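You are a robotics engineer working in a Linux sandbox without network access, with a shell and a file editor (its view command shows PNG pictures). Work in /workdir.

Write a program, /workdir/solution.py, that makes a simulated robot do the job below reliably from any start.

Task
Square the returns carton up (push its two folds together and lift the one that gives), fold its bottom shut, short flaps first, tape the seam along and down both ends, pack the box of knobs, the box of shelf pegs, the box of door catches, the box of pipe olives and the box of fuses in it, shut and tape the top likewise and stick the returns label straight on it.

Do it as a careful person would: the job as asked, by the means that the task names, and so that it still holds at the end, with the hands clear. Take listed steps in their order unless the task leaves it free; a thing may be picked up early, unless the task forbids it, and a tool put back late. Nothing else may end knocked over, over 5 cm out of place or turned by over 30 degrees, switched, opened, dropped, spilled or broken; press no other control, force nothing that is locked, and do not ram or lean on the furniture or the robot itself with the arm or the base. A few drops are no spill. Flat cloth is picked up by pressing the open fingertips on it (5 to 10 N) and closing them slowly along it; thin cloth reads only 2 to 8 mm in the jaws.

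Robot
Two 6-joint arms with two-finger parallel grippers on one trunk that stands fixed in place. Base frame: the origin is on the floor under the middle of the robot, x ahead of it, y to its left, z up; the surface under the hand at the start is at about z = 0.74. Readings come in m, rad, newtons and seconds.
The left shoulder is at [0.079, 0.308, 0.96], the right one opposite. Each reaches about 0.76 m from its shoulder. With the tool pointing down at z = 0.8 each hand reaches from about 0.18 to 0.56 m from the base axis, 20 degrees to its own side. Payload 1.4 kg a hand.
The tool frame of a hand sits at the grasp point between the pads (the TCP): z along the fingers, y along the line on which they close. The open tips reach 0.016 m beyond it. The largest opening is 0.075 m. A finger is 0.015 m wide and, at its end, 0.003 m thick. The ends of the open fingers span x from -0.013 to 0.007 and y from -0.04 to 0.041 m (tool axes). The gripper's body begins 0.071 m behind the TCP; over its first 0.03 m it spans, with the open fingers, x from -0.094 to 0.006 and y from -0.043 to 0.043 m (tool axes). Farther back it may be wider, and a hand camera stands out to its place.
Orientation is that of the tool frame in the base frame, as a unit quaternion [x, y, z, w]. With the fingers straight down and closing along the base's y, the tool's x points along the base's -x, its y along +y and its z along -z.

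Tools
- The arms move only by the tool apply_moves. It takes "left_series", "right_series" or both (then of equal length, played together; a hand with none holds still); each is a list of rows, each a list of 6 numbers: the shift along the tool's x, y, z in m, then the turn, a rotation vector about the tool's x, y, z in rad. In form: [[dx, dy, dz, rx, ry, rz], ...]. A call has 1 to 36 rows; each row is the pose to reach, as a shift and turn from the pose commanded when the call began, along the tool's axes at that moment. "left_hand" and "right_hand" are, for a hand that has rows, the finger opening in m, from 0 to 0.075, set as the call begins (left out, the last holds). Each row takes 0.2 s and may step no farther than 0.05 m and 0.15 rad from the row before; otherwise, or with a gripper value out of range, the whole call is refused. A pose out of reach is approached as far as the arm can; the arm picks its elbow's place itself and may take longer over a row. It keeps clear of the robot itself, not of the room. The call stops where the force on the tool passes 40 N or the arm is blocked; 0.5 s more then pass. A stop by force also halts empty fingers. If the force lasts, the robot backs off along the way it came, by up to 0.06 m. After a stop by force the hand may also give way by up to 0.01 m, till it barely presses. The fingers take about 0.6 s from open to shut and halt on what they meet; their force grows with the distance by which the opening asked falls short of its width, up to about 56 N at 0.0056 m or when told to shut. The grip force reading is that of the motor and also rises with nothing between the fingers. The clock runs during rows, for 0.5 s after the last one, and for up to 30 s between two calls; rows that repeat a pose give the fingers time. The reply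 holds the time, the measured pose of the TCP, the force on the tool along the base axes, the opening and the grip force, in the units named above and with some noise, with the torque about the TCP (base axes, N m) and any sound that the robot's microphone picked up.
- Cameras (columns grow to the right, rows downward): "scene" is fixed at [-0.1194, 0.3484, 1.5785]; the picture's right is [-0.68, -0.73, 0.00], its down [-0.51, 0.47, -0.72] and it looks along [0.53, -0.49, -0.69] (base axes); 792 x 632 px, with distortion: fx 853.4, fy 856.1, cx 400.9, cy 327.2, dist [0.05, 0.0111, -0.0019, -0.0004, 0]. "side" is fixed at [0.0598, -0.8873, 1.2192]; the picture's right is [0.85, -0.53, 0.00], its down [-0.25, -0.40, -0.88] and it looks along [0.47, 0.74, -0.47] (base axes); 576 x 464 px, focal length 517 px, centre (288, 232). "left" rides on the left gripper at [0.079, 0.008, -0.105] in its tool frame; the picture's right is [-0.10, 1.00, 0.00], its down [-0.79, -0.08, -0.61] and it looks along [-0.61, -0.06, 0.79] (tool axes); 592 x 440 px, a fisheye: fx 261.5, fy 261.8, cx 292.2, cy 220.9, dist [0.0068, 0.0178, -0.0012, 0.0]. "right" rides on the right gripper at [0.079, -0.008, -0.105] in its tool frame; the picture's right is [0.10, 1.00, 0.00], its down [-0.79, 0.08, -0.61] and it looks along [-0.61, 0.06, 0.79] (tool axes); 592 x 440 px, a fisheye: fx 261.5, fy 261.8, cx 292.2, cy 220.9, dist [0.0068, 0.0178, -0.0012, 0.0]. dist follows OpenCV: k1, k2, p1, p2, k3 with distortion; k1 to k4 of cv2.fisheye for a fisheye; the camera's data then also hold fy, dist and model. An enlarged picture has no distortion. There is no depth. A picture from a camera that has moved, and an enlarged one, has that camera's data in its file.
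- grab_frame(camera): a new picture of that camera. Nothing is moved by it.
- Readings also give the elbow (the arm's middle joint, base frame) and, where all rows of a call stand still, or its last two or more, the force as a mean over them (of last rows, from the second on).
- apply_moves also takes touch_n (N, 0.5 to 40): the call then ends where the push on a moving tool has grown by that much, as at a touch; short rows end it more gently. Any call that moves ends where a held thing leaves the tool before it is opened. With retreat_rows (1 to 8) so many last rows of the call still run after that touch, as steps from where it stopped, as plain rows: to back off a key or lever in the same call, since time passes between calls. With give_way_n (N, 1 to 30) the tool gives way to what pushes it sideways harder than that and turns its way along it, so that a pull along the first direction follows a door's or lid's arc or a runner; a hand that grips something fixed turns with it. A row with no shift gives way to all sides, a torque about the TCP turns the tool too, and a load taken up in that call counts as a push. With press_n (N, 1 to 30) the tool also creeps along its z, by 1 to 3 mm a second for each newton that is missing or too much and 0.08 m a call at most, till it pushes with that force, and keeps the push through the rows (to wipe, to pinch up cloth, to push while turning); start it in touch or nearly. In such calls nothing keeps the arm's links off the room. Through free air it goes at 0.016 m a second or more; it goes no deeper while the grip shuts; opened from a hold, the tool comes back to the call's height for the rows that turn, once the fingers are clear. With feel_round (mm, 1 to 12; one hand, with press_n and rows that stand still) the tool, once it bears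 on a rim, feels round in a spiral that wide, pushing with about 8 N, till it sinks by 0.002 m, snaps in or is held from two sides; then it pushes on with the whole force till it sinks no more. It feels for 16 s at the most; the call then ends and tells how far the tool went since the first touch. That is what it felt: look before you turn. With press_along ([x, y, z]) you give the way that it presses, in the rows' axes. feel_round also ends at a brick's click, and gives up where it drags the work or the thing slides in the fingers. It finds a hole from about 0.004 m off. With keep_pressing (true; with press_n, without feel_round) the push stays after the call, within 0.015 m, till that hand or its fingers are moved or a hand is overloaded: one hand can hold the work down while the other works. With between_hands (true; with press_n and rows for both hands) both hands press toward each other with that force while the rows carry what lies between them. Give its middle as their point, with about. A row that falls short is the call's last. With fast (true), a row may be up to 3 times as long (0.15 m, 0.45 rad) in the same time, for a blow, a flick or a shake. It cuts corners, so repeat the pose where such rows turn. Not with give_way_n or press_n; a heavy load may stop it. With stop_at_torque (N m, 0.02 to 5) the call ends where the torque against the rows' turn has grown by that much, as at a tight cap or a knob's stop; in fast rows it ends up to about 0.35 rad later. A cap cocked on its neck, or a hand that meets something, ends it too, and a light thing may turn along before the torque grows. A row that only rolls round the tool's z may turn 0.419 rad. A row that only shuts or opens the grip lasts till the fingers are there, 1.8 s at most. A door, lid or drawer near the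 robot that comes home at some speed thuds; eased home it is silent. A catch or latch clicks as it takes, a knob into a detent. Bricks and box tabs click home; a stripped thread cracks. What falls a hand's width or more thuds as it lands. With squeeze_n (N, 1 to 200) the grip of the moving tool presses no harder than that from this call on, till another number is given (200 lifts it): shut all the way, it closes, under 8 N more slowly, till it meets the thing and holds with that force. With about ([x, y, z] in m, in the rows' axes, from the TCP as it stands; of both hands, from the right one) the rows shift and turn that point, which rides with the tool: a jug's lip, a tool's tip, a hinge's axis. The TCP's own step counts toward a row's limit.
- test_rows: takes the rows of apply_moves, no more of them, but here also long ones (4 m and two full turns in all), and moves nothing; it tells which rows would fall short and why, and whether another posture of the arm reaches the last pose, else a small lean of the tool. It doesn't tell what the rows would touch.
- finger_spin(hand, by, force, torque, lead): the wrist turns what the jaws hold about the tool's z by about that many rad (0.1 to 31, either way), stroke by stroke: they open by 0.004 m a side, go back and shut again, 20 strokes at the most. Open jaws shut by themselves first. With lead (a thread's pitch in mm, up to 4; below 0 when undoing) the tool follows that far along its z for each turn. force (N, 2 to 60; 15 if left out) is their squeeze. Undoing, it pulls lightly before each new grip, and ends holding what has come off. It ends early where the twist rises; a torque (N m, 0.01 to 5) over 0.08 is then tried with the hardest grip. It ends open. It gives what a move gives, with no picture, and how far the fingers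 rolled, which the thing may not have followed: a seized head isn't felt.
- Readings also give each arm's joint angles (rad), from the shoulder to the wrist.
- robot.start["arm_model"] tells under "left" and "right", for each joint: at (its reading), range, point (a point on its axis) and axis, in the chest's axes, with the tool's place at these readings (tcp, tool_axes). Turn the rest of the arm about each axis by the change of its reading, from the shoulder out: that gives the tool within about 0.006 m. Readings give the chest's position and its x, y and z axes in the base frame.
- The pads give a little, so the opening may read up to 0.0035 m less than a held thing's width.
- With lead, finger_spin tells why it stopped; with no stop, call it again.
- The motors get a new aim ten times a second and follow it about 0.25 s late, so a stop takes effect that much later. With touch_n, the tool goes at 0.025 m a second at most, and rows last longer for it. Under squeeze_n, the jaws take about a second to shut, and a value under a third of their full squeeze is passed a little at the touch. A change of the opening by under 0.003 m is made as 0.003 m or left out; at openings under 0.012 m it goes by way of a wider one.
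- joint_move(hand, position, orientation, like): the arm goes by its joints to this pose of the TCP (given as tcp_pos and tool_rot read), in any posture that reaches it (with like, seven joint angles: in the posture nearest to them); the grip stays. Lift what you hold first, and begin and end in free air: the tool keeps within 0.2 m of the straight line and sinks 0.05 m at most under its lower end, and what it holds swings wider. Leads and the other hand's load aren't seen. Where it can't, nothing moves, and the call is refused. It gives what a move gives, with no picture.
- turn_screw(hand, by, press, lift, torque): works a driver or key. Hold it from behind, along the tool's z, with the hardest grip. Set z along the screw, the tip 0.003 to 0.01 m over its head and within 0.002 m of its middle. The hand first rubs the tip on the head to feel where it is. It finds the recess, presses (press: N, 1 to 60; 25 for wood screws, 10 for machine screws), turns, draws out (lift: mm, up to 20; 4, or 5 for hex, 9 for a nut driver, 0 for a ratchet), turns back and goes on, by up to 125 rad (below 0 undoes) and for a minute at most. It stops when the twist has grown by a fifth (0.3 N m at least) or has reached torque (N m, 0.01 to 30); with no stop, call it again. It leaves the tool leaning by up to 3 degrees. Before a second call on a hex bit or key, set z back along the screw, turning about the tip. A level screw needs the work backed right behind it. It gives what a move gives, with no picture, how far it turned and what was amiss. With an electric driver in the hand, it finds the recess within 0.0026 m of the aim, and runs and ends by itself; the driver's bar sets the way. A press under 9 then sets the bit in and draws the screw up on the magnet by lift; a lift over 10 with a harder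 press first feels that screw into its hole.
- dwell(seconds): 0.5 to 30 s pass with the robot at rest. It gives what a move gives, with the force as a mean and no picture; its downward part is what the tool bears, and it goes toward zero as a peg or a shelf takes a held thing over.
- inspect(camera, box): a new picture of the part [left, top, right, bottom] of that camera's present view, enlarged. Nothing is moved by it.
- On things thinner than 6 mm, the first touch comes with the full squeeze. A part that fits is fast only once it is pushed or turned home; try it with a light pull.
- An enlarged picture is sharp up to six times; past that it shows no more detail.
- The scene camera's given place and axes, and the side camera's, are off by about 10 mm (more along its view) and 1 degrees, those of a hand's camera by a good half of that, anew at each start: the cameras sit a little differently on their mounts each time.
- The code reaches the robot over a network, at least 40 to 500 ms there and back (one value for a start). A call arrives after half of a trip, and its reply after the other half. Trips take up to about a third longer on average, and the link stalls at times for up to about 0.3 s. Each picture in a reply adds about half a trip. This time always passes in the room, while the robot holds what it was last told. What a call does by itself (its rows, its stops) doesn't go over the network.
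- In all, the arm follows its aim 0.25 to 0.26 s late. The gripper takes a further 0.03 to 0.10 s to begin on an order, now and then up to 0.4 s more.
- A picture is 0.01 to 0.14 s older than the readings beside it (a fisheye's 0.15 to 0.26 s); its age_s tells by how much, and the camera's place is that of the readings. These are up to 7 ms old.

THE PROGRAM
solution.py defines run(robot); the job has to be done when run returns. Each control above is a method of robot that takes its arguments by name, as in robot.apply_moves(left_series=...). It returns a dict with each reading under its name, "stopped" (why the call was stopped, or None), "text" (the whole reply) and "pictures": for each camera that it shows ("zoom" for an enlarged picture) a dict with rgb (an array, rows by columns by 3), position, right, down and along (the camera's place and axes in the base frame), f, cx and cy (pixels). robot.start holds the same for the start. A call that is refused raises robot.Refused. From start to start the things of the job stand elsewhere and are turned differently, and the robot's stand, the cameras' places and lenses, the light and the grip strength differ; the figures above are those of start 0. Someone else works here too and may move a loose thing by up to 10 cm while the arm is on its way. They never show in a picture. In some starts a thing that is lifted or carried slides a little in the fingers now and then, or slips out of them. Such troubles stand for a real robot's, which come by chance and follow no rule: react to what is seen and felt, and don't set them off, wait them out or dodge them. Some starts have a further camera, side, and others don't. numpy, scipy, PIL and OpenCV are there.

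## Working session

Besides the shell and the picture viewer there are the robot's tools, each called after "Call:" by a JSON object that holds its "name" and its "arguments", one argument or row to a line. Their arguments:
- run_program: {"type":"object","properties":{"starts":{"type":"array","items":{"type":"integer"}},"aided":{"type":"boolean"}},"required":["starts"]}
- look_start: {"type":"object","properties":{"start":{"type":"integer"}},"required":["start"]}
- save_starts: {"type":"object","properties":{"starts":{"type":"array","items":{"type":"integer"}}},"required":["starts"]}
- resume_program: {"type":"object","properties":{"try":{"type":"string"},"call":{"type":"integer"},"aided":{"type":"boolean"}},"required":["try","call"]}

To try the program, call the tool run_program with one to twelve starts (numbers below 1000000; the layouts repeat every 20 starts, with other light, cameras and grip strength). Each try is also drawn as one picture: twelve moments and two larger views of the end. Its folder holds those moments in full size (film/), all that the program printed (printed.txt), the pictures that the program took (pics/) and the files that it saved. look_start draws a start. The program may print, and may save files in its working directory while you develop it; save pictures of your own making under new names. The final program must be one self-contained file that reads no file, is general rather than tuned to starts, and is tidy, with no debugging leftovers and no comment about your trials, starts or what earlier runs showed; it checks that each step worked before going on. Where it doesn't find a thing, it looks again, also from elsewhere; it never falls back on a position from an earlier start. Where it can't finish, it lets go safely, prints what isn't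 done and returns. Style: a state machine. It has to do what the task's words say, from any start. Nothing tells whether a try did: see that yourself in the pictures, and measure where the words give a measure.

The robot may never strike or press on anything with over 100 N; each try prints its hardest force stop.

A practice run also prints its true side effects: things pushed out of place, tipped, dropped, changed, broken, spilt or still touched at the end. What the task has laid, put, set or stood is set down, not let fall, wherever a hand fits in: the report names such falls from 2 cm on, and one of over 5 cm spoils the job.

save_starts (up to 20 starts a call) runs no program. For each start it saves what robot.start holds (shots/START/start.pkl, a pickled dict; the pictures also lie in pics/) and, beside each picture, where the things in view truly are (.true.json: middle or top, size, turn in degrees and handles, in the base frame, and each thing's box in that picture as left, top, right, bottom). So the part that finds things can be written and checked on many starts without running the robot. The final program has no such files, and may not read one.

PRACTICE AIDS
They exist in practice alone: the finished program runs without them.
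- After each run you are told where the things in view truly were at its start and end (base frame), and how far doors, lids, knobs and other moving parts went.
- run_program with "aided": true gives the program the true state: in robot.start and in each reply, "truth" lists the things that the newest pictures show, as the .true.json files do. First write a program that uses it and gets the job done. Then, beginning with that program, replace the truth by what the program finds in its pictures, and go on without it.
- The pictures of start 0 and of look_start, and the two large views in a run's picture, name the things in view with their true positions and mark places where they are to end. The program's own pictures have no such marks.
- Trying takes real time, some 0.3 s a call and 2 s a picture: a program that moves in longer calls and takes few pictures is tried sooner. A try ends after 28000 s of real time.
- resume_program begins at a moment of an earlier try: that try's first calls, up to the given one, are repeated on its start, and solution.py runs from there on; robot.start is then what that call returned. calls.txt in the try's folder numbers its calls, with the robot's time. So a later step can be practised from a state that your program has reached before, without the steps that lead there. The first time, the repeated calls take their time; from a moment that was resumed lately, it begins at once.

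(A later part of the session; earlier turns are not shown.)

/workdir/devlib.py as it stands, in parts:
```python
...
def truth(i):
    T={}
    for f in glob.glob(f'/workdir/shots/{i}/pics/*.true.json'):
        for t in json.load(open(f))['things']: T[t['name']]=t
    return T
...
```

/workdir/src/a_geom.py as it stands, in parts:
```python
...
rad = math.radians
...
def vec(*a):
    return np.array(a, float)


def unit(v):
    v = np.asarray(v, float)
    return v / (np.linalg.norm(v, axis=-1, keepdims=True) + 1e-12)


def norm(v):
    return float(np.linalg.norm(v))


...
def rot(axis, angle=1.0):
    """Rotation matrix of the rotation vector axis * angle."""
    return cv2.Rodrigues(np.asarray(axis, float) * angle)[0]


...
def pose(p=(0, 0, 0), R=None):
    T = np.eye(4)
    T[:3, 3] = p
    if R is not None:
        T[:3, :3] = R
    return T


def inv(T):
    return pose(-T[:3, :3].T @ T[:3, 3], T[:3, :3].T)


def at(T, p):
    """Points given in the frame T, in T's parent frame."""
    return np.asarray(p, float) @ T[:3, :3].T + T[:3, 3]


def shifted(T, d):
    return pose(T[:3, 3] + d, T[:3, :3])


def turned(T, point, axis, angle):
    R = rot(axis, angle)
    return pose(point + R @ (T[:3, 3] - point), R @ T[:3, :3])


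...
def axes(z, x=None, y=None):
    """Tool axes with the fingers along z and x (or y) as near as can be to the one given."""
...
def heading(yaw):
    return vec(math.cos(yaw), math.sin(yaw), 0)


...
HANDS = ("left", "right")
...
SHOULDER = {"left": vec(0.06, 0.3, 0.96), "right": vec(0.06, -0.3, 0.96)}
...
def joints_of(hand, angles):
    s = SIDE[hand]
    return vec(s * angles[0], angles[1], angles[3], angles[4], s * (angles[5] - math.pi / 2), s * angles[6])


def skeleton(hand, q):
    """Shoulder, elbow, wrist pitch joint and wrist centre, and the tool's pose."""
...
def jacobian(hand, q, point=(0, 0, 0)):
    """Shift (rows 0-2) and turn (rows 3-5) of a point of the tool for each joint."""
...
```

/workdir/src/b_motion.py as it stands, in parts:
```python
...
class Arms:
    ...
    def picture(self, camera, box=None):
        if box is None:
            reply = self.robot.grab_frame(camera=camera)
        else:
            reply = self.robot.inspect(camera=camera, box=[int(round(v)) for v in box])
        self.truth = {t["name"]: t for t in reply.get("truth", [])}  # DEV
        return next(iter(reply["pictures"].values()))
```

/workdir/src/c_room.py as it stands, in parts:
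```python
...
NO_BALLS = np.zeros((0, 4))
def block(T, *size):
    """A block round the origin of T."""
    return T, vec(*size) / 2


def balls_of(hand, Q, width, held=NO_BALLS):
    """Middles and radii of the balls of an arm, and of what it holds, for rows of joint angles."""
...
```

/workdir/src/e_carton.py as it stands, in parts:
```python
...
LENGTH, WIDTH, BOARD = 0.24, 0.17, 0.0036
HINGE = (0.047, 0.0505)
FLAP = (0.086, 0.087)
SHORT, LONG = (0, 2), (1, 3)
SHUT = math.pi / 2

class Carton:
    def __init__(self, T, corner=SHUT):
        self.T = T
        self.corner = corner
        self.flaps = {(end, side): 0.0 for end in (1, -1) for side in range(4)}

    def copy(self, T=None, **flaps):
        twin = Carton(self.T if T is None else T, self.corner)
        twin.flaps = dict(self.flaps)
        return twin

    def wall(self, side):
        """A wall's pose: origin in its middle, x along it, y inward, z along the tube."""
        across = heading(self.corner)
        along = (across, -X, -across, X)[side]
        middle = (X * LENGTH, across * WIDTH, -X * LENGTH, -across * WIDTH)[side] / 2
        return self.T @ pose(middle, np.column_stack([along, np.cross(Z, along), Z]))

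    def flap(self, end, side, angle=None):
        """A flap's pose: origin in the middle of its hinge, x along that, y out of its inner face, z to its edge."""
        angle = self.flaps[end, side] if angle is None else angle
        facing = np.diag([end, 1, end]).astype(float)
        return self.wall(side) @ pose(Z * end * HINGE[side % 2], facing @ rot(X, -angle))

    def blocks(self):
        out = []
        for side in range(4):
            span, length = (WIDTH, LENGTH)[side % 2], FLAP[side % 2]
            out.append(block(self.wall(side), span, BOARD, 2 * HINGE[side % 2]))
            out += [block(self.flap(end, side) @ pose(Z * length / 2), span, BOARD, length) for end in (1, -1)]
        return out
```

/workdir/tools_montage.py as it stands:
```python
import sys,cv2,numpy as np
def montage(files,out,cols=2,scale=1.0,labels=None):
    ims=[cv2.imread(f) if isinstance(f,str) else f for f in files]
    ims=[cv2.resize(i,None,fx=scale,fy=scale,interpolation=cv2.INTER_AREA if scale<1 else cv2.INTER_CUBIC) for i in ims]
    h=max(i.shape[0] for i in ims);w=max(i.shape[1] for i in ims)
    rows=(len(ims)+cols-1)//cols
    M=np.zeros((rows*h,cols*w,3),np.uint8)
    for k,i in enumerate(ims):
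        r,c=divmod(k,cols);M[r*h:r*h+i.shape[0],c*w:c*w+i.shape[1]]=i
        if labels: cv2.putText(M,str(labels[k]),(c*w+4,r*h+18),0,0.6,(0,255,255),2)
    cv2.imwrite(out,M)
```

View /workdir/tmp/a.png

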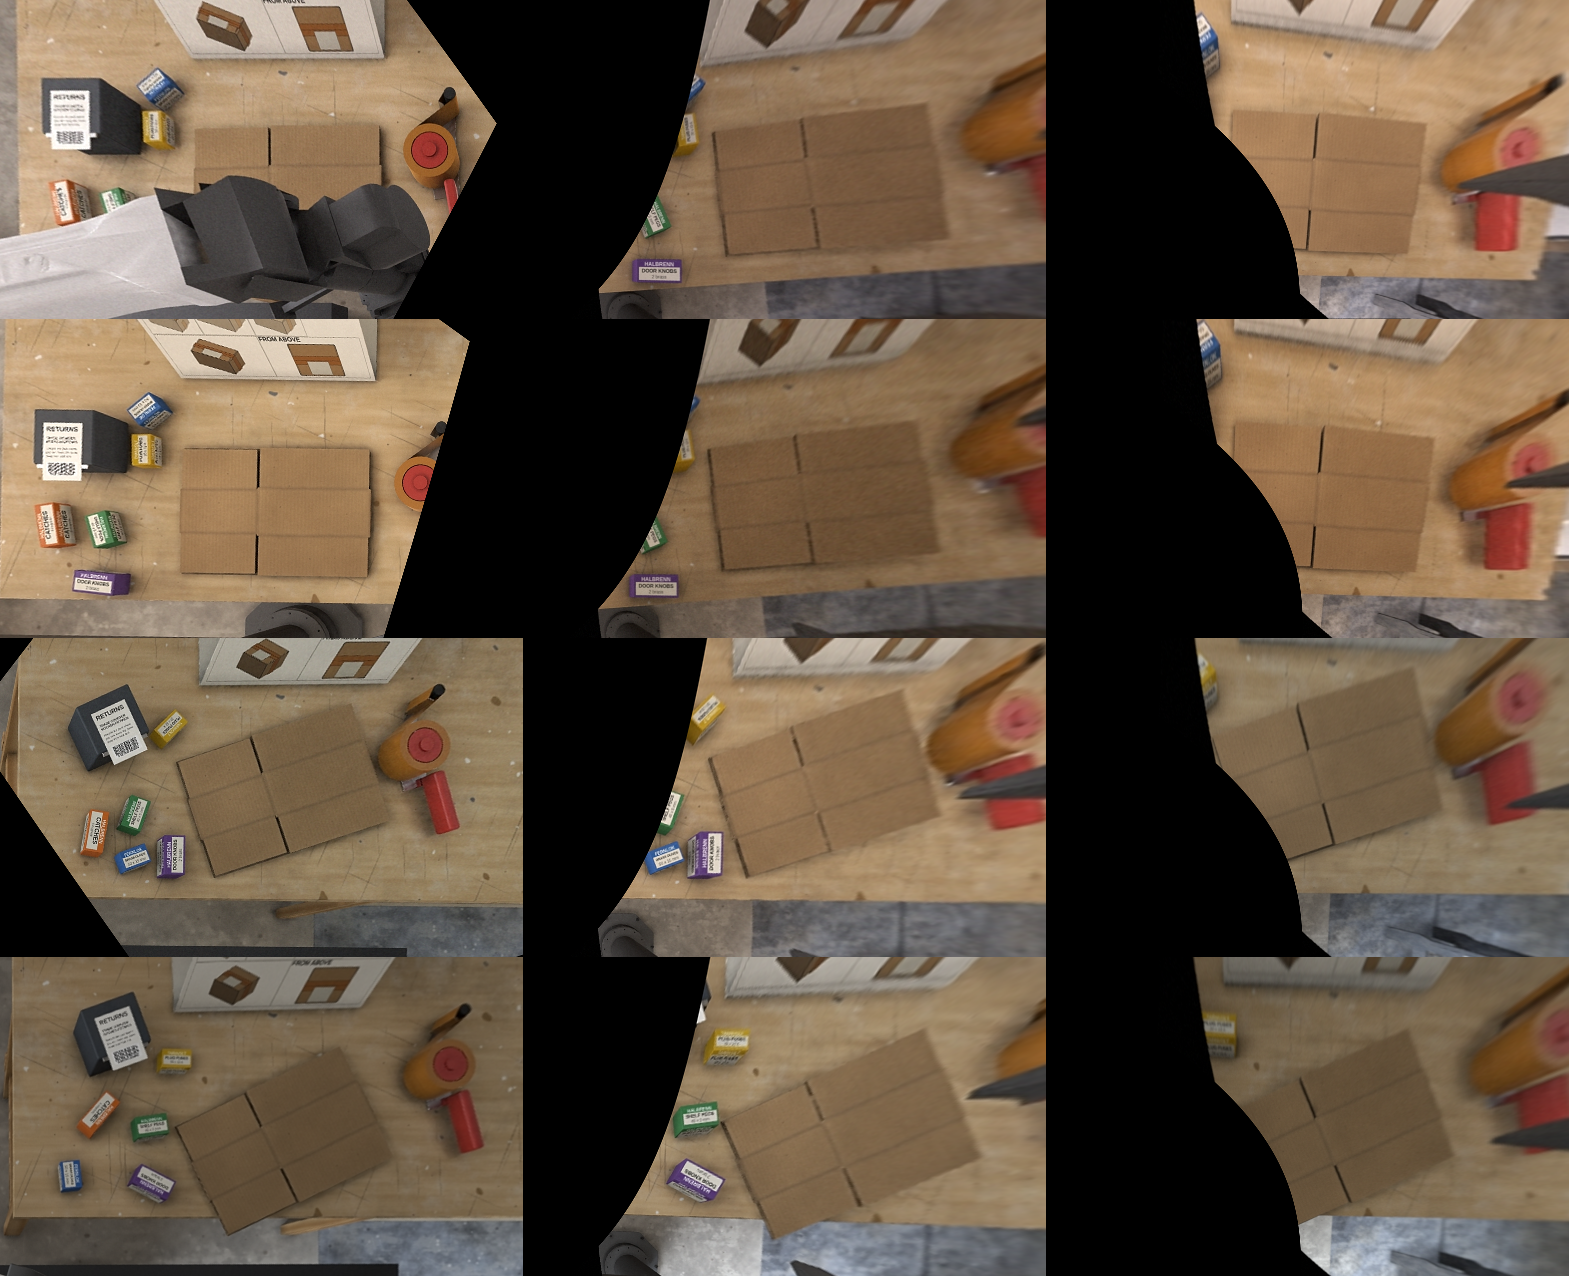

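```bash
cd /workdir
python3 - <<'E'
import re
p='/workdir/src/e_carton.py';s=open(p).read()
s=s[:s.index('class Carton:')].replace('FLAP = (0.086, 0.087)','FLAP, SLIT = 0.0862, 0.003')+'''class Carton:
    def __init__(self, T, corner=SHUT, flaps=None):
        self.T = T
        self.corner = corner
        self.flaps = dict(flaps or {(end, side): 0.0 for end in (1, -1) for side in range(4)})

    def placed(self, T):
        return Carton(T, self.corner, self.flaps)

    def folded(self, sides, angle, end=1):
        return Carton(self.T, self.corner, {**self.flaps, **{(end, side): angle for side in sides}})

    def moved(self, by):
        """The carton shifted and turned by six numbers, then sheared by one and its flaps folded by eight."""
        flaps = {key: angle + more for (key, angle), more in zip(self.flaps.items(), by[7:])}
        return Carton(nudged(self.T, by), self.corner + by[6], flaps)

    def wall(self, side):
        """A wall's pose: origin in its middle, x along it, y inward, z along the tube."""
        across = heading(self.corner)
        along = (across, -X, -across, X)[side]
        inward = vec(-along[1], along[0], 0)
        middle = (X * LENGTH, across * WIDTH, -X * LENGTH, -across * WIDTH)[side] / 2
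        return self.T @ pose(middle - inward * BOARD / 2, np.array([along, inward, Z]).T)

    def flap(self, end, side, angle=None, wall=None):
        """A flap's pose: origin in the middle of its hinge, x along that, y out of its inner face, z to its edge."""
        angle = self.flaps[end, side] if angle is None else angle
        c, s = math.cos(angle), math.sin(angle)
        hinge = [[end, 0, 0, 0], [0, c, s, 0], [0, -end * s, end * c, end * HINGE[side % 2]], [0, 0, 0, 1]]
        return (self.wall(side) if wall is None else wall) @ hinge

    def blocks(self):
        """Each side's wall and its two flaps."""
        out = []
        for side in range(4):
            span, wall = (WIDTH, LENGTH)[side % 2], self.wall(side)
            out.append(block(wall, span, BOARD, 2 * HINGE[side % 2]))
            for end in (1, -1):
                T = self.flap(end, side, wall=wall)
                out.append(block(shifted(T, T[:3, 2] * FLAP / 2), span - 2 * SLIT, BOARD, FLAP))
        return out

    def seamless(self):
        """For each block, those of its faces (-x, +x, -y, +y, -z, +z) at which the board runs on with no edge."""
        out = np.zeros((12, 6), bool)
        out[::3, 4:] = True
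        for side in range(4):
            bend = self.corner if side % 2 == 0 else math.pi - self.corner
            out[3 * side, :2] = bend < 0.4, math.pi - bend < 0.4
            for i, end in ((1, 1), (2, -1)):
                out[3 * side + i, 4] = abs(self.flaps[end, side]) < 0.4
        return out
'''
open(p,'w').write(s)
p='/workdir/src/a_geom.py';s=open(p).read()
s=s.replace('''def turned(T,''','''def nudged(T, by):
    """A pose shifted by three numbers and turned about its origin by three more, all along the base's axes."""
    return pose(T[:3, 3] + by[:3], rot(by[3:6]) @ T[:3, :3])


def turned(T,''')
open(p,'w').write(s)
E
cat > src/f_sight.py <<'E'


# ----------------------------------------------------------------------------
# Pictures, and the outlines of things in them.
# ----------------------------------------------------------------------------
TONES = np.array([[1 / 3, 1, 0.5], [1 / 3, -1, 0.5], [1 / 3, 0, -1]], np.float32)
EDGES = [(a, b, sa, sb) for a, b in ((0, 1), (1, 2), (0, 2)) for sa in (-1, 1) for sb in (-1, 1)]


class View:
    """A picture and its camera. Its tones are brightness, redness and yellowness, as logarithms."""

    def __init__(self, picture, camera):
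        self.camera = camera
        self.rgb = picture["rgb"]
        R = np.column_stack([picture[key] for key in ("right", "down", "along")])
        self.T = self.given = pose(picture["position"], Rotation.from_matrix(R).as_matrix())
        self.f = vec(picture["f"], picture.get("fy", picture["f"]))
        self.centre = vec(picture["cx"], picture["cy"])
        self.fisheye = picture.get("model") == "fisheye"
        self.dist = np.array(picture.get("dist", np.zeros(5)), float)
        self.size = vec(*self.rgb.shape[1::-1])
        self.tone = np.log(cv2.GaussianBlur(self.rgb.astype(np.float32), (0, 0), 0.7) + 8) @ TONES
        self.screen = NO_BALLS

    def project(self, P, T=None):
        T = self.T if T is None else T
        x, y, z = np.moveaxis((P - T[:3, 3]) @ T[:3, :3], -1, 0)
        k = self.dist
        if self.fisheye:
            r = np.hypot(x, y) + 1e-12
            t = np.arctan2(r, z)
            s = t * (1 + t * t * (k[0] + t * t * (k[1] + t * t * (k[2] + t * t * k[3])))) / r
            a, b = x * s, y * s
        else:
            a, b = x / np.maximum(z, 1e-3), y / np.maximum(z, 1e-3)
            r2 = np.minimum(a * a + b * b, 1.5)
            s = 1 + r2 * (k[0] + r2 * (k[1] + r2 * k[4]))
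            a, b = a * s + 2 * k[2] * a * b + k[3] * (r2 + 2 * a * a), b * s + k[2] * (r2 + 2 * b * b) + 2 * k[3] * a * b
        return np.stack([a, b], -1) * self.f + self.centre

    def inside(self, uv, margin=3):
        ok = (uv > margin).all(-1) & (uv < self.size - 1 - margin).all(-1)
        if self.fisheye:
            ok &= np.linalg.norm(uv - self.centre, axis=-1) < self.size[0] / 2 - 8 - margin
        return ok

    def read(self, uv, image=None):
        """The tones, or the values of another image, at some places."""
        image = self.tone if image is None else image
        flat = np.ascontiguousarray(uv.reshape(-1, 2), np.float32)
        rows = np.resize(flat, (-(-len(flat) // 1000) or 1, 1000, 2))
        out = cv2.remap(image, rows, None, cv2.INTER_LINEAR, borderMode=cv2.BORDER_REPLICATE)
        return out.reshape(-1, *image.shape[2:])[:len(flat)].reshape(*uv.shape[:-1], *image.shape[2:])

    def hidden(self, P, blocks=(), slack=0.001):
        """Which points lie behind the robot or behind one of some blocks."""
        eye = self.T[:3, 3]
        far = np.linalg.norm(P - eye, axis=1)
        rays = (P - eye) / far[:, None]
        to = self.screen[:, :3] - eye
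        along = rays @ to.T
        out = ((along > 0) & (along < far[:, None]) & ((to * to).sum(1) - along ** 2 < self.screen[:, 3] ** 2)).any(1)
        for T, half in blocks:
            start, way = (eye - T[:3, 3]) @ T[:3, :3], rays @ T[:3, :3]
            way[np.abs(way) < 1e-9] = 1e-9
            a, b = (-half - start) / way, (half - start) / way
            enter, leave = np.minimum(a, b).max(1), np.maximum(a, b).min(1)
            out |= (enter + 2e-4 < leave) & (enter > 0) & (enter < far - slack)
        return out


class Outline:
    """Points on the edges of a thing that a camera sees, with the normals that point off the thing."""

    def __init__(self, view, thing, others=(), spacing=9):
        blocks, seamless = thing.blocks(), thing.seamless()
        eye, part, local, along, inward = view.T[:3, 3], [], [], [], []
        for i, (T, half) in enumerate(blocks):
            seen = (eye - T[:3, 3]) @ T[:3, :3]
            step = max(0.004, spacing * norm(seen) / min(view.f[0], 1000))
            for a, b, sa, sb in EDGES:
                c = 3 - a - b
                n = int(2 * half[c] / step + 0.3)
                if (sa * seen[a] > half[a]) == (sb * seen[b] > half[b]) or half[c] < 0.004 or n < 1 \
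                        or seamless[i, 2 * a + (sa > 0)] or seamless[i, 2 * b + (sb > 0)]:
                    continue
                p = np.zeros((n, 3))
                p[:, a], p[:, b], p[:, c] = sa * half[a], sb * half[b], ((np.arange(n) + 0.5) * 2 / n - 1) * half[c]
                part.append(np.full(n, i))
                local.append(p)
                along.append(np.tile(T[:3, c], (n, 1)))
                inward.append(np.tile(-sa * half[a] * T[:3, a] - sb * half[b] * T[:3, b], (n, 1)))
        self.part, self.local, along, inward = (np.concatenate(v) for v in (part, local, along, inward))
        P = self.points(blocks)
        self.uv = view.project(P)
        tangent = unit(view.project(P + 1e-3 * along) - self.uv)
        self.normal = tangent[:, ::-1] * (1, -1)
        self.normal *= -np.sign(((view.project(P + 1e-3 * unit(inward)) - self.uv) * self.normal).sum(1) + 1e-12)[:, None]
        self.scale = view.f[0] / np.linalg.norm(P - eye, axis=1)
        keep = view.inside(self.uv) & ~view.hidden(P, [*blocks, *others], 0.003)
        for name in ("part", "local", "uv", "normal", "scale"):
            setattr(self, name, getattr(self, name)[keep])

    def points(self, blocks):
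        T = np.array([T for T, _ in blocks])[self.part]
        return np.einsum("nij,nj->ni", T[:, :3, :3], self.local) + T[:, :3, 3]

    def steps(self, view, reach, likeness):
        """For each point, the likeliest steps in the picture across its edge: how far off they lie and their weights."""
        pitch = np.maximum(0.7, 0.0005 * self.scale)
        n = int(np.clip(np.max(reach / pitch), 6, 90)) + 6
        across = np.arange(-n, n + 1) * pitch[:, None]
        line = self.uv[:, None] + across[..., None] * self.normal[:, None]
        tangent = self.normal[:, ::-1] * (1, -1) * pitch[:, None]
        tones = np.mean([view.read(line + k * tangent[:, None]) for k in (-5, -2.5, 0, 2.5, 5)], 0)
        slope = np.linalg.norm(ndimage.gaussian_filter1d(tones, 1.1, axis=1, order=1) * (1, 1.5, 1.5), axis=2)
        low, mid, high = slope[:, 5:-7], slope[:, 6:-6], slope[:, 7:-5]
        place = across[:, 6:-6] + pitch[:, None] * np.clip((high - low) / (2 * (2 * mid - low - high) + 1e-9), -0.5, 0.5)
        beside = ndimage.uniform_filter1d(tones, 4, axis=1)
        weight = (mid > low) & (mid >= high) & view.inside(line[:, 6:-6])
        weight = weight * mid ** 2 / (mid ** 2 + 0.014 ** 2) * likeness(beside[:, 2:-10], beside[:, 10:-2])
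        best = np.argsort(-weight, axis=1)[:, :6]
        return np.take_along_axis(place, best, 1), np.take_along_axis(weight, best, 1)


def consensus(J, place, weight, blur, mean, cov, starts):
    """The change that brings most points of an outline onto steps in the picture, from several first guesses.
    Gives the change, what the picture tells of it as an information matrix, and how well each point is met."""
    values, vectors = np.linalg.eigh(cov)
    root = vectors * np.sqrt(np.maximum(values, 1e-16))
    A, base = J @ root, J @ mean
    n = len(mean)
    z = np.random.default_rng(0).normal(size=(starts, n)) * np.linspace(0.3, 1.5, starts)[:, None]
    z[0] = np.linalg.lstsq(root, -mean, rcond=1e-7)[0]
    spread = np.linalg.norm(A, axis=1) * (0.5 if starts > 1 else 0)
    pairs = (A[:, :, None] * A[:, None, :]).reshape(len(A), -1)
    for width in (1, 0.7, 0.5, 0.35, 0.25, 0.17, 0.1, 0.05, 0, 0, 0, 0):
        sigma = np.hypot(1.3 * blur, width * spread)
        off = (place - (z @ A.T + base)[..., None]) / sigma[:, None]
        met = weight * np.exp(-0.5 * np.minimum(off * off, 50))
        share = met / (met.sum(2, keepdims=True) + 0.08)
        trust = 0.25 * share.sum(2) / sigma ** 2
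        aim = (share * place).sum(2) / (share.sum(2) + 1e-9) - base
        z = np.linalg.solve((trust @ pairs).reshape(-1, n, n) + np.eye(n), ((trust * aim) @ A)[..., None])[..., 0]
    k = int(np.argmax(0.25 * np.log(1 + met.max(2) / 0.08).sum(1) - 0.5 * (z * z).sum(1)))
    return mean + root @ z[k], (J.T * trust[k]) @ J, met[k].max(1)
E
cat > tmp/c1.py <<'E'
import sys;sys.path.insert(0,'/workdir')
import devlib as D, pickle, glob, time
exec(''.join(open(f).read() for f in sorted(glob.glob('/workdir/src/[a-f]_*.py'))))
np.set_printoptions(suppress=True,linewidth=200,precision=3)
def recs(f):
    out=[];f=open(f,'rb')
    while True:
        try: out.append(pickle.load(f))
        except EOFError: return out
def flat(t):
    R=rot(Z,rad(t['yaw']))@rot(X,rad(90));a=rad(2)
    return Carton(pose(vec(*t['centre'][:2],0.7436)+R@heading(a)*0.085,R),a)
def kraft(v,C):
    P=np.concatenate([at(T,np.random.default_rng(0).uniform(-0.7,0.7,(30,3))*h*(1,0,1)) for T,h in C.blocks()])
    uv=v.project(P);ok=v.inside(uv)&~v.hidden(P,C.blocks(),0.006)
    if ok.sum()<5: return None
    k=np.median(v.read(uv[ok]),0)
    return lambda i,o: 0.1+0.9*np.exp(-0.5*(((i-k)/(0.4,0.06,0.09))**2).sum(-1))
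def fitcam(v,C,sig,tool=None):
    # nudge about the point tool
    pv=v.given[:3,3] if tool is None else tool
    def cam(x): return pose(pv+x[:3],rot(x[3:]))@pose(-pv)@v.given
    x=np.zeros(6);cov=np.diag(sig**2)
    for it,st in enumerate((60,12,1)):
        v.T=cam(x);O=Outline(v,C)
        if len(O.uv)<30: return None
        lk=kraft(v,C)
        if lk is None: return None
        P=O.points(C.blocks())
        J=np.column_stack([((v.project(P,cam(x+1e-5*e))-O.uv)*O.normal).sum(1)/1e-5 for e in np.eye(6)])
        reach=3*np.sqrt(((J@cov)*J).sum(1))*(1,0.4,0.1)[it]
        pl,w=O.steps(v,reach,lk)
        d,H,met=consensus(J,pl,w,np.hypot(0.6,0.0008*O.scale),-x,cov,st)
        x=x+d
    v.T=cam(x)
    return x,H,met,O
def draw(v,C,met=None):
    O=Outline(v,C);im=v.rgb.copy()
    for i,p in enumerate(O.uv): cv2.circle(im,tuple((p*16).astype(int)),14,(0,255,0),-1,cv2.LINE_AA,4)
    return im
def screen(r,own):
    B=[]
    for h in HANDS:
        m,rr=balls_of(h,joints_of(h,r[h+'_joint angles']),r[h+'_gripper_width']);b=np.column_stack([m[0],rr])
        B.append(np.delete(b,[16,17,18],0) if h==own else b)
    return np.vstack(B)
if __name__=='__main__':
  out={}
  for s in (5,25,2,47):
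    C=flat(D.truth(s%20)['returns carton']);ims=[];res=[]
    for r in recs(f'/workdir/runs/045_start{s}/cal.pkl'):
        h=r['hand'];v=View(r['pic'],h);v.screen=screen(r['reply'],h);t=time.time()
        tool=pose(r['reply'][h+'_tcp_pos'],Rotation.from_quat(r['reply'][h+'_tool_rot']).as_matrix())
        f=fitcam(v,C,vec(*[0.01]*3,*[0.05]*3),tool[:3,3])
        if f is None: continue
        x,H,met,O=f;sd=np.sqrt(np.diag(np.linalg.inv(H+np.eye(6)*1e-3)))
        if s==5: print(h,len(met),round((met>0.3).mean(),2),(x[:3]*1000).round(1),np.degrees(x[3:]).round(1),(sd[:3]*1000).round(1),np.degrees(sd[3:]).round(1),round(time.time()-t,2))
        res.append(dict(h=h,q=joints_of(h,r['reply'][h+'_joint angles']),tool=tool,given=v.given,T=v.T,x=x,H=H,n=len(met),frac=(met>0.3).mean(),F=r['reply'][h+'_force']))
        ims.append(draw(v,C))
    out[s]=res
    if s==5: cv2.imwrite('/workdir/tmp/a.png',np.vstack([np.hstack(ims[i:i+3]) for i in (0,30)])[:,:,::-1])
  pickle.dump(out,open('/workdir/tmp/cal_fits.pkl','wb'))
E
python3 tmp/c1.py
```

```text
left 81 0.96 [-1.8  0.2 -2.7] [ 1.6 -1.5 -3.8] [5.4 5.7 5.8] [0.4 0.6 0.5] 0.03
left 75 0.97 [-1.5 -2.4 -0.2] [ 2.2 -1.3 -3.8] [6.4 6.1 6.8] [0.4 0.6 0.6] 0.03
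left 108 0.99 [ 4.3 -6.  -3.6] [ 2.7 -2.2 -4.2] [3.5 2.3 4.3] [0.3 0.5 0.3] 0.04
left 98 0.95 [ 3.5 -8.6 -3.6] [ 4.4  0.1 -3.9] [4.7 2.1 3.4] [0.5 0.7 0.4] 0.03
left 43 0.81 [-1.8 -2.2 -3.1] [ 3.8  0.3 -2.8] [ 35.6  27.9 151.4] [13.7  3.1  2.6] 0.02
left 115 0.97 [ 4.9  0.2 -6.2] [ 2.2 -0.4 -5.2] [2.4 1.7 3.6] [0.3 0.5 0.3] 0.03
left 117 0.85 [ 6.2  2.  -4.4] [ 4.6  1.1 -3.5] [2.5 1.5 3.5] [0.4 0.6 0.3] 0.03
left 101 0.95 [-1.4 -0.1 -3.5] [ 1.7 -0.5 -5.1] [3.8 2.  5.4] [0.4 0.6 0.4] 0.03
left 146 0.94 [-2.7  5.9 -8.7] [ 1.9 -0.8 -5.2] [1.5 1.1 2.2] [0.2 0.3 0.3] 0.04
left 166 0.95 [  1.2   5.2 -11.8] [ 2.6 -2.2 -4.1] [1.1 0.6 1.4] [0.2 0.3 0.2] 0.05
left 76 0.91 [-3.9  3.2 -7.4] [ 0.2 -3.4 -3.2] [10.6  4.7  6.9] [0.6 0.6 0.8] 0.03
left 118 0.96 [-0.5 -0.4 -6.9] [-1.6 -3.5 -1.2] [3.5 1.2 2.3] [0.3 0.5 0.3] 0.04
left 129 0.88 [-9.4 -4.4 -5.8] [-1.2 -3.4 -2.5] [4.1 1.2 2.4] [0.3 0.7 0.3] 0.03
left 125 0.93 [-1.6  0.3 -6.5] [-1.7 -3.1 -2.4] [2.9 1.2 2.1] [0.3 0.5 0.3] 0.03
left 121 0.97 [ -8.1   0.1 -12.5] [ 1.2 -1.5 -4.8] [3.  1.3 1.3] [0.3 0.7 0.2] 0.03
left 107 0.77 [-6.3  2.8 -7.7] [ 1.   0.9 -4. ] [1.7 2.3 2.6] [0.8 0.4 0.4] 0.03
left 57 0.89 [-4.1  1.   2.7] [ 2.6  1.  -4.4] [85.6 28.8  9.8] [ 6.4 15.9  5.1] 0.02
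left 47 0.89 [-2.5 -0.1 -0.9] [ 2.2  0.1 -4. ] [12.7  7.1 15.6] [1.2 2.3 1. ] 0.02
left 56 0.95 [ 1.6 -2.6 -1.7] [ 0.4 -2.9 -2.8] [ 9.9  3.2 10.2] [1.2 1.  1. ] 0.02
left 71 0.9 [ 5.7 -0.4 -0.8] [ 2.2 -3.6 -1.3] [7.6 4.7 6.1] [0.4 0.8 0.5] 0.02
left 149 0.93 [ -6.3  -0.4 -13.2] [-0.1 -3.7 -2.8] [1.4 1.  1.2] [0.3 0.4 0.2] 0.04
left 121 0.98 [ 7.7  1.5 -4.5] [ 3.  -2.1 -3.8] [2.  2.2 2.5] [0.2 0.4 0.3] 0.03
left 99 0.95 [ 0.7 -4.1 -7. ] [-0.2 -1.3 -4.5] [3.2 2.3 3.1] [0.4 0.5 0.3] 0.03
left 67 0.6 [ 0.  -4.5 -1.1] [ 0.8 -2.9 -3.2] [7.4 6.7 6.3] [0.5 0.8 0.6] 0.02
left 131 0.96 [ 4.9 -5.4 -7.2] [ 1.  -0.3 -4.8] [1.4 0.9 2.9] [0.4 0.4 0.2] 0.03
left 109 0.86 [ 5.3  0.6 -5.2] [ 2.2  2.  -4.5] [2.6 1.  2.6] [0.3 0.5 0.3] 0.03
right 62 1.0 [ 3.8  5.7 -3.9] [2.8 0.5 2. ] [3.1 3.1 9.7] [0.7 1.7 0.5] 0.02
right 75 1.0 [ 2.6  2.9 -5.8] [2.5 1.3 2. ] [3.7 4.2 6.7] [0.7 1.5 0.6] 0.03
right 124 0.93 [ 3.7  6.  -4.9] [2.5 0.2 2.1] [2.7 1.5 2.3] [0.5 0.6 0.2] 0.03
right 67 0.81 [-5.7 -1.9 -7.3] [0.1 3.9 2.3] [3.5 4.  1.8] [1.  0.8 0.6] 0.03
right 108 0.96 [  1.  -11.9   0.8] [-3.   4.   1.8] [2.2 1.3 1.5] [0.2 0.5 0.3] 0.03
right 94 0.93 [ 5.8 -2.9  6.5] [-0.1  4.1  1.4] [2.4 1.2 1.7] [0.5 0.7 0.3] 0.03
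right 136 0.92 [ -1.  -12.6  -2.8] [-1.6  3.2  2.2] [2.9 1.4 1.9] [0.3 0.6 0.2] 0.04
right 133 0.93 [  7.3 -13.6  -1.1] [-2.9  3.2  2. ] [1.9 0.6 1.6] [0.2 0.4 0.2] 0.04
right 86 0.99 [ 2.2 -3.3 -2.3] [-1.3  2.9  2.3] [5.3 1.8 1.5] [0.3 0.9 0.3] 0.03
right 74 0.91 [ 2.3 -4.6 -0.8] [-1.5  2.   1.9] [6.  3.8 1.8] [0.8 1.1 0.4] 0.03
right 104 0.93 [-2.1 -2.8 -4.3] [-0.3  2.7  1.9] [5.2 2.7 2.8] [0.8 1.  0.4] 0.03
right 140 0.95 [9.1 4.4 2.2] [1.1 2.2 2.4] [1.3 1.2 1.1] [0.3 0.4 0.2] 0.04
right 69 1.0 [-2.2  9.1  1.1] [1.9 1.  1.2] [23.3  3.7  4.6] [1.1 3.5 1.4] 0.03
right 130 0.91 [ 6.7  8.5 -9.1] [2.1 3.  1.4] [1.2 1.6 1.7] [0.3 0.3 0.3] 0.04
right 92 0.82 [ 4.2 13.8 -9.3] [2.5 2.7 1.6] [3.3 1.3 4.1] [0.5 0.8 0.3] 0.03
right 105 0.9 [ -0.4   3.1 -15.2] [-2.   3.   1.1] [4.4 2.  1.3] [0.4 0.9 0.3] 0.04
right 119 0.92 [  0.1   6.9 -10.1] [-0.7  3.   1.8] [1.3 1.6 2.5] [0.4 0.5 0.2] 0.04
right 115 0.89 [ 3.2 -2.9 -5.4] [-4.7  2.2  1.6] [2.5 3.3 3.1] [0.5 0.6 0.3] 0.03
right 87 0.99 [ 5.1 -6.5 -4.4] [-5.2  0.8  1.3] [3.5 7.  3.8] [1.4 0.7 0.3] 0.03
right 120 0.96 [10.3 -0.9 -3. ] [-5.5  1.2  0.6] [2.2 2.8 3.1] [0.7 0.5 0.3] 0.03
right 110 0.95 [11.1  3.6 -1.6] [-2.7  3.8  0.7] [3.1 1.4 1.3] [0.4 0.7 0.2] 0.04
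right 108 0.91 [ 3.8 -8.7 -0.7] [-3.4  2.   1.4] [6.3 4.2 3.5] [1.  1.1 0.3] 0.03
right 38 0.95 [-1.6 -8.2 -3.3] [-3.1  0.7  1.5] [604.3  83.2  85.6] [ 35.9 120.7  32.1] 0.02
right 123 0.9 [ 8.2 -1.2 -8.5] [-5.7  1.1  1. ] [2.  1.9 1.8] [0.5 0.6 0.3] 0.03
right 55 0.76 [  4.    2.5 -10.7] [-1.4  3.4  1.7] [6.4 6.1 1.8] [1.6 1.5 0.7] 0.02
right 133 0.73 [ 4.2 -0.4 -4.6] [1.9 1.1 1.9] [1.2 1.4 1.8] [0.3 0.4 0.2] 0.03
```

View /workdir/tmp/a.png

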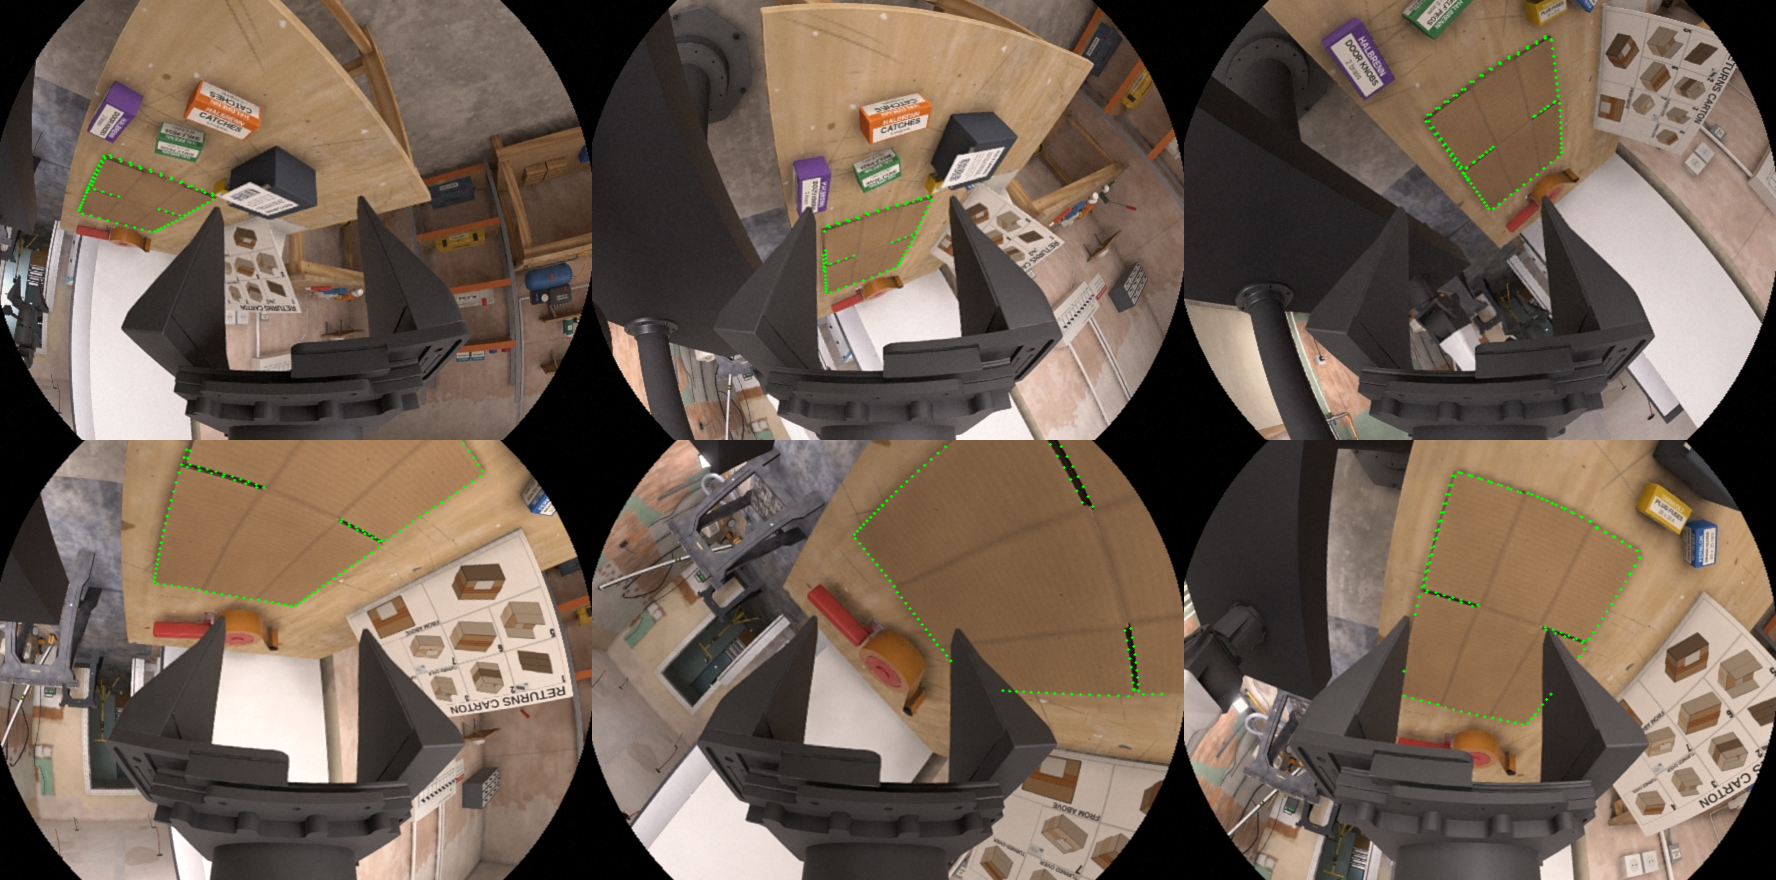

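```bash
cd /workdir && cat > tmp/c2.py <<'E'
from c1 import *
F=pickle.load(open('/workdir/tmp/cal_fits.pkl','rb'))
Lam=np.diag(1/vec(*[0.01]*3,*[0.05]*3)**2)
def grav(h,q):
    pts,T=skeleton(h,q);sh,el,wr,ce=pts
    across=heading(q[0]+math.pi/2);ax=[Z,across,across,across,T[:3,:3]@rot(Z,-q[5])[:,0],T[:3,2]];org=[SHOULDER[h],sh,el,wr,ce,ce]
    M=[(1.4,(sh+el)/2,1),(1.0,(el+wr)/2,2),(0.45,(wr+ce)/2,3),(0.4,at(T,(-0.044,0,-0.15)),4),(0.6,at(T,(-0.044,0,-0.085)),5),(0.06,at(T,(0.07,0,-0.11)),5)]
    return np.array([sum(np.cross(p-org[j],-9.81*m*Z)@ax[j] for m,p,l in M if l>=j) for j in range(6)])
def rows(r):
    h=r['h'];J=jacobian(h,r['q']);R=r['tool'][:3,:3];c=r['given'][:3,3]-r['tool'][:3,3]
    # mount shift (tool axes), mount turn about camera
    Jm=np.zeros((6,6));Jm[:3,:3]=R;Jm[3:,3:]=R;Jm[:3,3:]=np.array([np.cross(R[:,k],-c) for k in range(3)]).T
    return J,Jm,grav(h,r['q'])
def solve(rs,feat,sig,floor=(0.0005,0.001)):
    A=[];N=np.diag(1/np.array(sig)**2);g=0;W=[];X_=[]
    Q=np.diag([floor[0]**2]*3+[floor[1]**2]*3)
    for r in rs:
        H=r['H']+1e-6*Lam;xm=np.linalg.solve(H,(H+Lam)@r['x']);w=np.linalg.inv(np.linalg.inv(H)+Q);a=feat(r);A.append(a);W.append(w);X_.append(xm)
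    k=np.ones(len(rs))
    for it in range(8):
        Nn=N+sum(kk*a.T@w@a for kk,a,w in zip(k,A,W));g=sum(kk*a.T@w@x for kk,a,w,x in zip(k,A,W,X_));p=np.linalg.solve(Nn,g)
        chi=np.array([(x-a@p)@w@(x-a@p) for a,w,x in zip(A,W,X_)]);k=1/(1+chi/(3*np.median(chi)+5))
    return p,chi,np.sqrt(np.diag(np.linalg.inv(Nn))),[np.linalg.solve(w+Lam*4,w@(x-a@p)) for a,w,x in zip(A,W,X_)]
if __name__=='__main__':
  for s,res in F.items():
    for h in HANDS:
        rs=[r for r in res if r['h']==h and r['frac']>0.8 and r['n']>70]
        def f0(r): J,Jm,g=rows(r);return np.hstack([J,Jm])
        def f1(r): J,Jm,g=rows(r);return np.hstack([J,Jm,J*g])
        def f2(r): J,Jm,g=rows(r);return np.hstack([J,Jm,J*np.tanh(g/0.03)])
        base=[0.05]*6+[0.005]*3+[0.01]*3
        print(s,h,len(rs))
        for f,sg in ((f0,base),(f1,base+[0.02]*6),(f2,base+[0.02]*6)):
            p,chi,sd,e=solve(rs,f,sg);e=np.array(e)
            print('  chi',np.median(chi).round(1),'q',np.degrees(p[:6]).round(1),'mount',(p[6:9]*1000).round(1),np.degrees(p[9:12]).round(1),np.degrees(p[12:]).round(2),'rms',(e[:,:3].std()*1000).round(1),np.degrees(e[:,3:].std()).round(2))
E
cd tmp && python3 c2.py
```

```text
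5 left 20
  chi 10.1 q [ 0.3  1.4 -0.9  0.5  0.8  5.4] mount [3.1 4.  4. ] [ 0.2 -0.3  0.1] [] rms 1.9 0.31
  chi 9.0 q [ 0.3  0.9 -0.4  0.4  0.8  5.3] mount [2.4 3.6 4.6] [ 0.1 -0.2  0.1] [ 0.    0.02 -0.07  0.44  0.    0.34] rms 1.8 0.29
  chi 8.5 q [ 0.3  1.2 -0.6  0.3  0.8  5.3] mount [2.5 3.7 3.9] [ 0.2 -0.2  0.1] [ 0.    0.1  -0.1   0.17 -0.07  0.03] rms 1.8 0.3
5 right 20
  chi 128.0 q [-0.1  0.4 -1.9  4.4  0.3 -2.3] mount [-8.   2.2  7.6] [ 0.   0.3 -0.1] [] rms 4.0 0.57
  chi 64.9 q [-0.3  1.3 -1.   5.1 -0.1 -2.4] mount [-6.4  1.7  9.9] [ 0.4  0.3 -0.2] [ 0.   -0.06 -0.45  2.   -0.   -0.88] rms 3.8 0.53
  chi 73.7 q [-0.1 -0.4 -1.6  4.   0.2 -2.4] mount [-7.2  2.1  8.2] [ 0.1  0.2 -0.1] [ 0.    0.71 -0.26  0.69  0.02 -0.1 ] rms 3.6 0.64
25 left 18
  chi 13.2 q [ 0.5  1.2 -0.6  0.4  0.8  5.4] mount [-3.5 -4.5  3.6] [-0.  -0.6  0.4] [] rms 2.2 0.28
  chi 9.0 q [ 0.4  1.7 -1.1  0.3  0.7  5.3] mount [-3.4 -4.7  3.1] [-0.1 -0.7  0.4] [ 0.   -0.03  0.07  0.11 -0.4   1.1 ] rms 2.2 0.25
  chi 12.6 q [ 0.5  1.  -0.5  0.3  0.7  5.2] mount [-3.7 -4.5  3.7] [-0.  -0.6  0.4] [ 0.    0.16 -0.08  0.13 -0.06  0.28] rms 2.1 0.28
25 right 21
  chi 104.5 q [ 0.1 -0.1 -1.6  4.4  0.3 -2.6] mount [ 2.1 -2.3 12.6] [-0.5  0.1  0. ] [] rms 3.9 0.56
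  chi 62.8 q [-0.1  1.2 -1.1  4.8 -0.2 -2.7] mount [ 4.1 -2.7 13.7] [-0.2  0.  -0. ] [ 0.   -0.07 -0.35  1.76 -0.55 -2.08] rms 3.6 0.49
  chi 68.8 q [ 0.  -0.5 -1.3  3.8  0.2 -2.6] mount [ 1.7 -2.3 12.3] [-0.4  0.2  0. ] [ 0.    0.43 -0.2   0.72 -0.12 -0.48] rms 3.5 0.58
2 left 17
  chi 42.1 q [ 1.   1.1  0.2 -0.   0.9  0.2] mount [  4.3   1.7 -11.3] [-1.  -0.2  0. ] [] rms 2.7 0.47
  chi 22.0 q [ 1.1 -0.5  2.3  0.   1.   0.2] mount [ 3.2  2.6 -6. ] [-0.9  0.  -0. ] [ 0.    0.06 -0.4   1.75  1.63  1.09] rms 2.3 0.46
  chi 38.3 q [1.  0.9 0.1 0.  0.9 0.2] mount [  4.4   2.1 -10.7] [-1.  -0.3  0. ] [0.   0.07 0.02 0.15 0.07 0.44] rms 2.7 0.45
2 right 21
  chi 76.6 q [-0.2  0.5 -2.1  4.7  0.2 -1.1] mount [3.5 0.7 9.9] [-0.2  0.3 -0. ] [] rms 4.2 0.44
  chi 65.3 q [-0.3  1.3 -1.5  5.3 -0.1 -1.3] mount [ 4.3 -0.3 11.6] [ 0.   0.4 -0. ] [ 0.   -0.06 -0.4   1.87  0.58 -3.41] rms 4.0 0.47
  chi 75.3 q [-0.2 -1.6 -1.9  4.3  0.1 -1.3] mount [ 1.9  0.7 10.4] [-0.2  0.6 -0. ] [ 0.    1.87 -0.31  0.79  0.22 -0.61] rms 3.9 0.48
47 left 15
  chi 14.6 q [ 0.4  0.8 -0.8  2.  -1.6 -1.4] mount [-0.7 -0.7 -6.1] [-0.1  0.2 -0.1] [] rms 1.7 0.33
  chi 4.9 q [ 0.1  0.4 -1.   1.4 -2.  -1.5] mount [-1.7 -1.5 -7.2] [-0.1  0.1 -0. ] [ 0.    0.04  0.12  0.53 -1.05  0.66] rms 1.4 0.26
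  chi 7.4 q [ 0.3  0.6 -0.3  1.5 -1.7 -1.5] mount [-1.3 -1.4 -6. ] [-0.2 -0.  -0. ] [ 0.    0.1  -0.05  0.28 -0.32  0.18] rms 1.5 0.28
47 right 20
  chi 26.0 q [-0.1  0.1 -0.6  1.1 -0.7 -2.2] mount [0.9 4.3 6.8] [ 0.2 -0.2 -0.1] [] rms 2.1 0.45
  chi 16.2 q [-0.1  0.   0.   1.1 -0.8 -2.2] mount [1.5 3.7 7.7] [ 0.3 -0.2 -0.1] [ 0.    0.01 -0.2   1.06 -0.11 -0.55] rms 2.0 0.41
  chi 14.0 q [-0.1 -0.2 -0.6  0.9 -0.7 -2.2] mount [1.4 3.8 7.6] [ 0.1 -0.3 -0.1] [ 0.    0.19 -0.1   0.49  0.03 -0.1 ] rms 1.9 0.43
```

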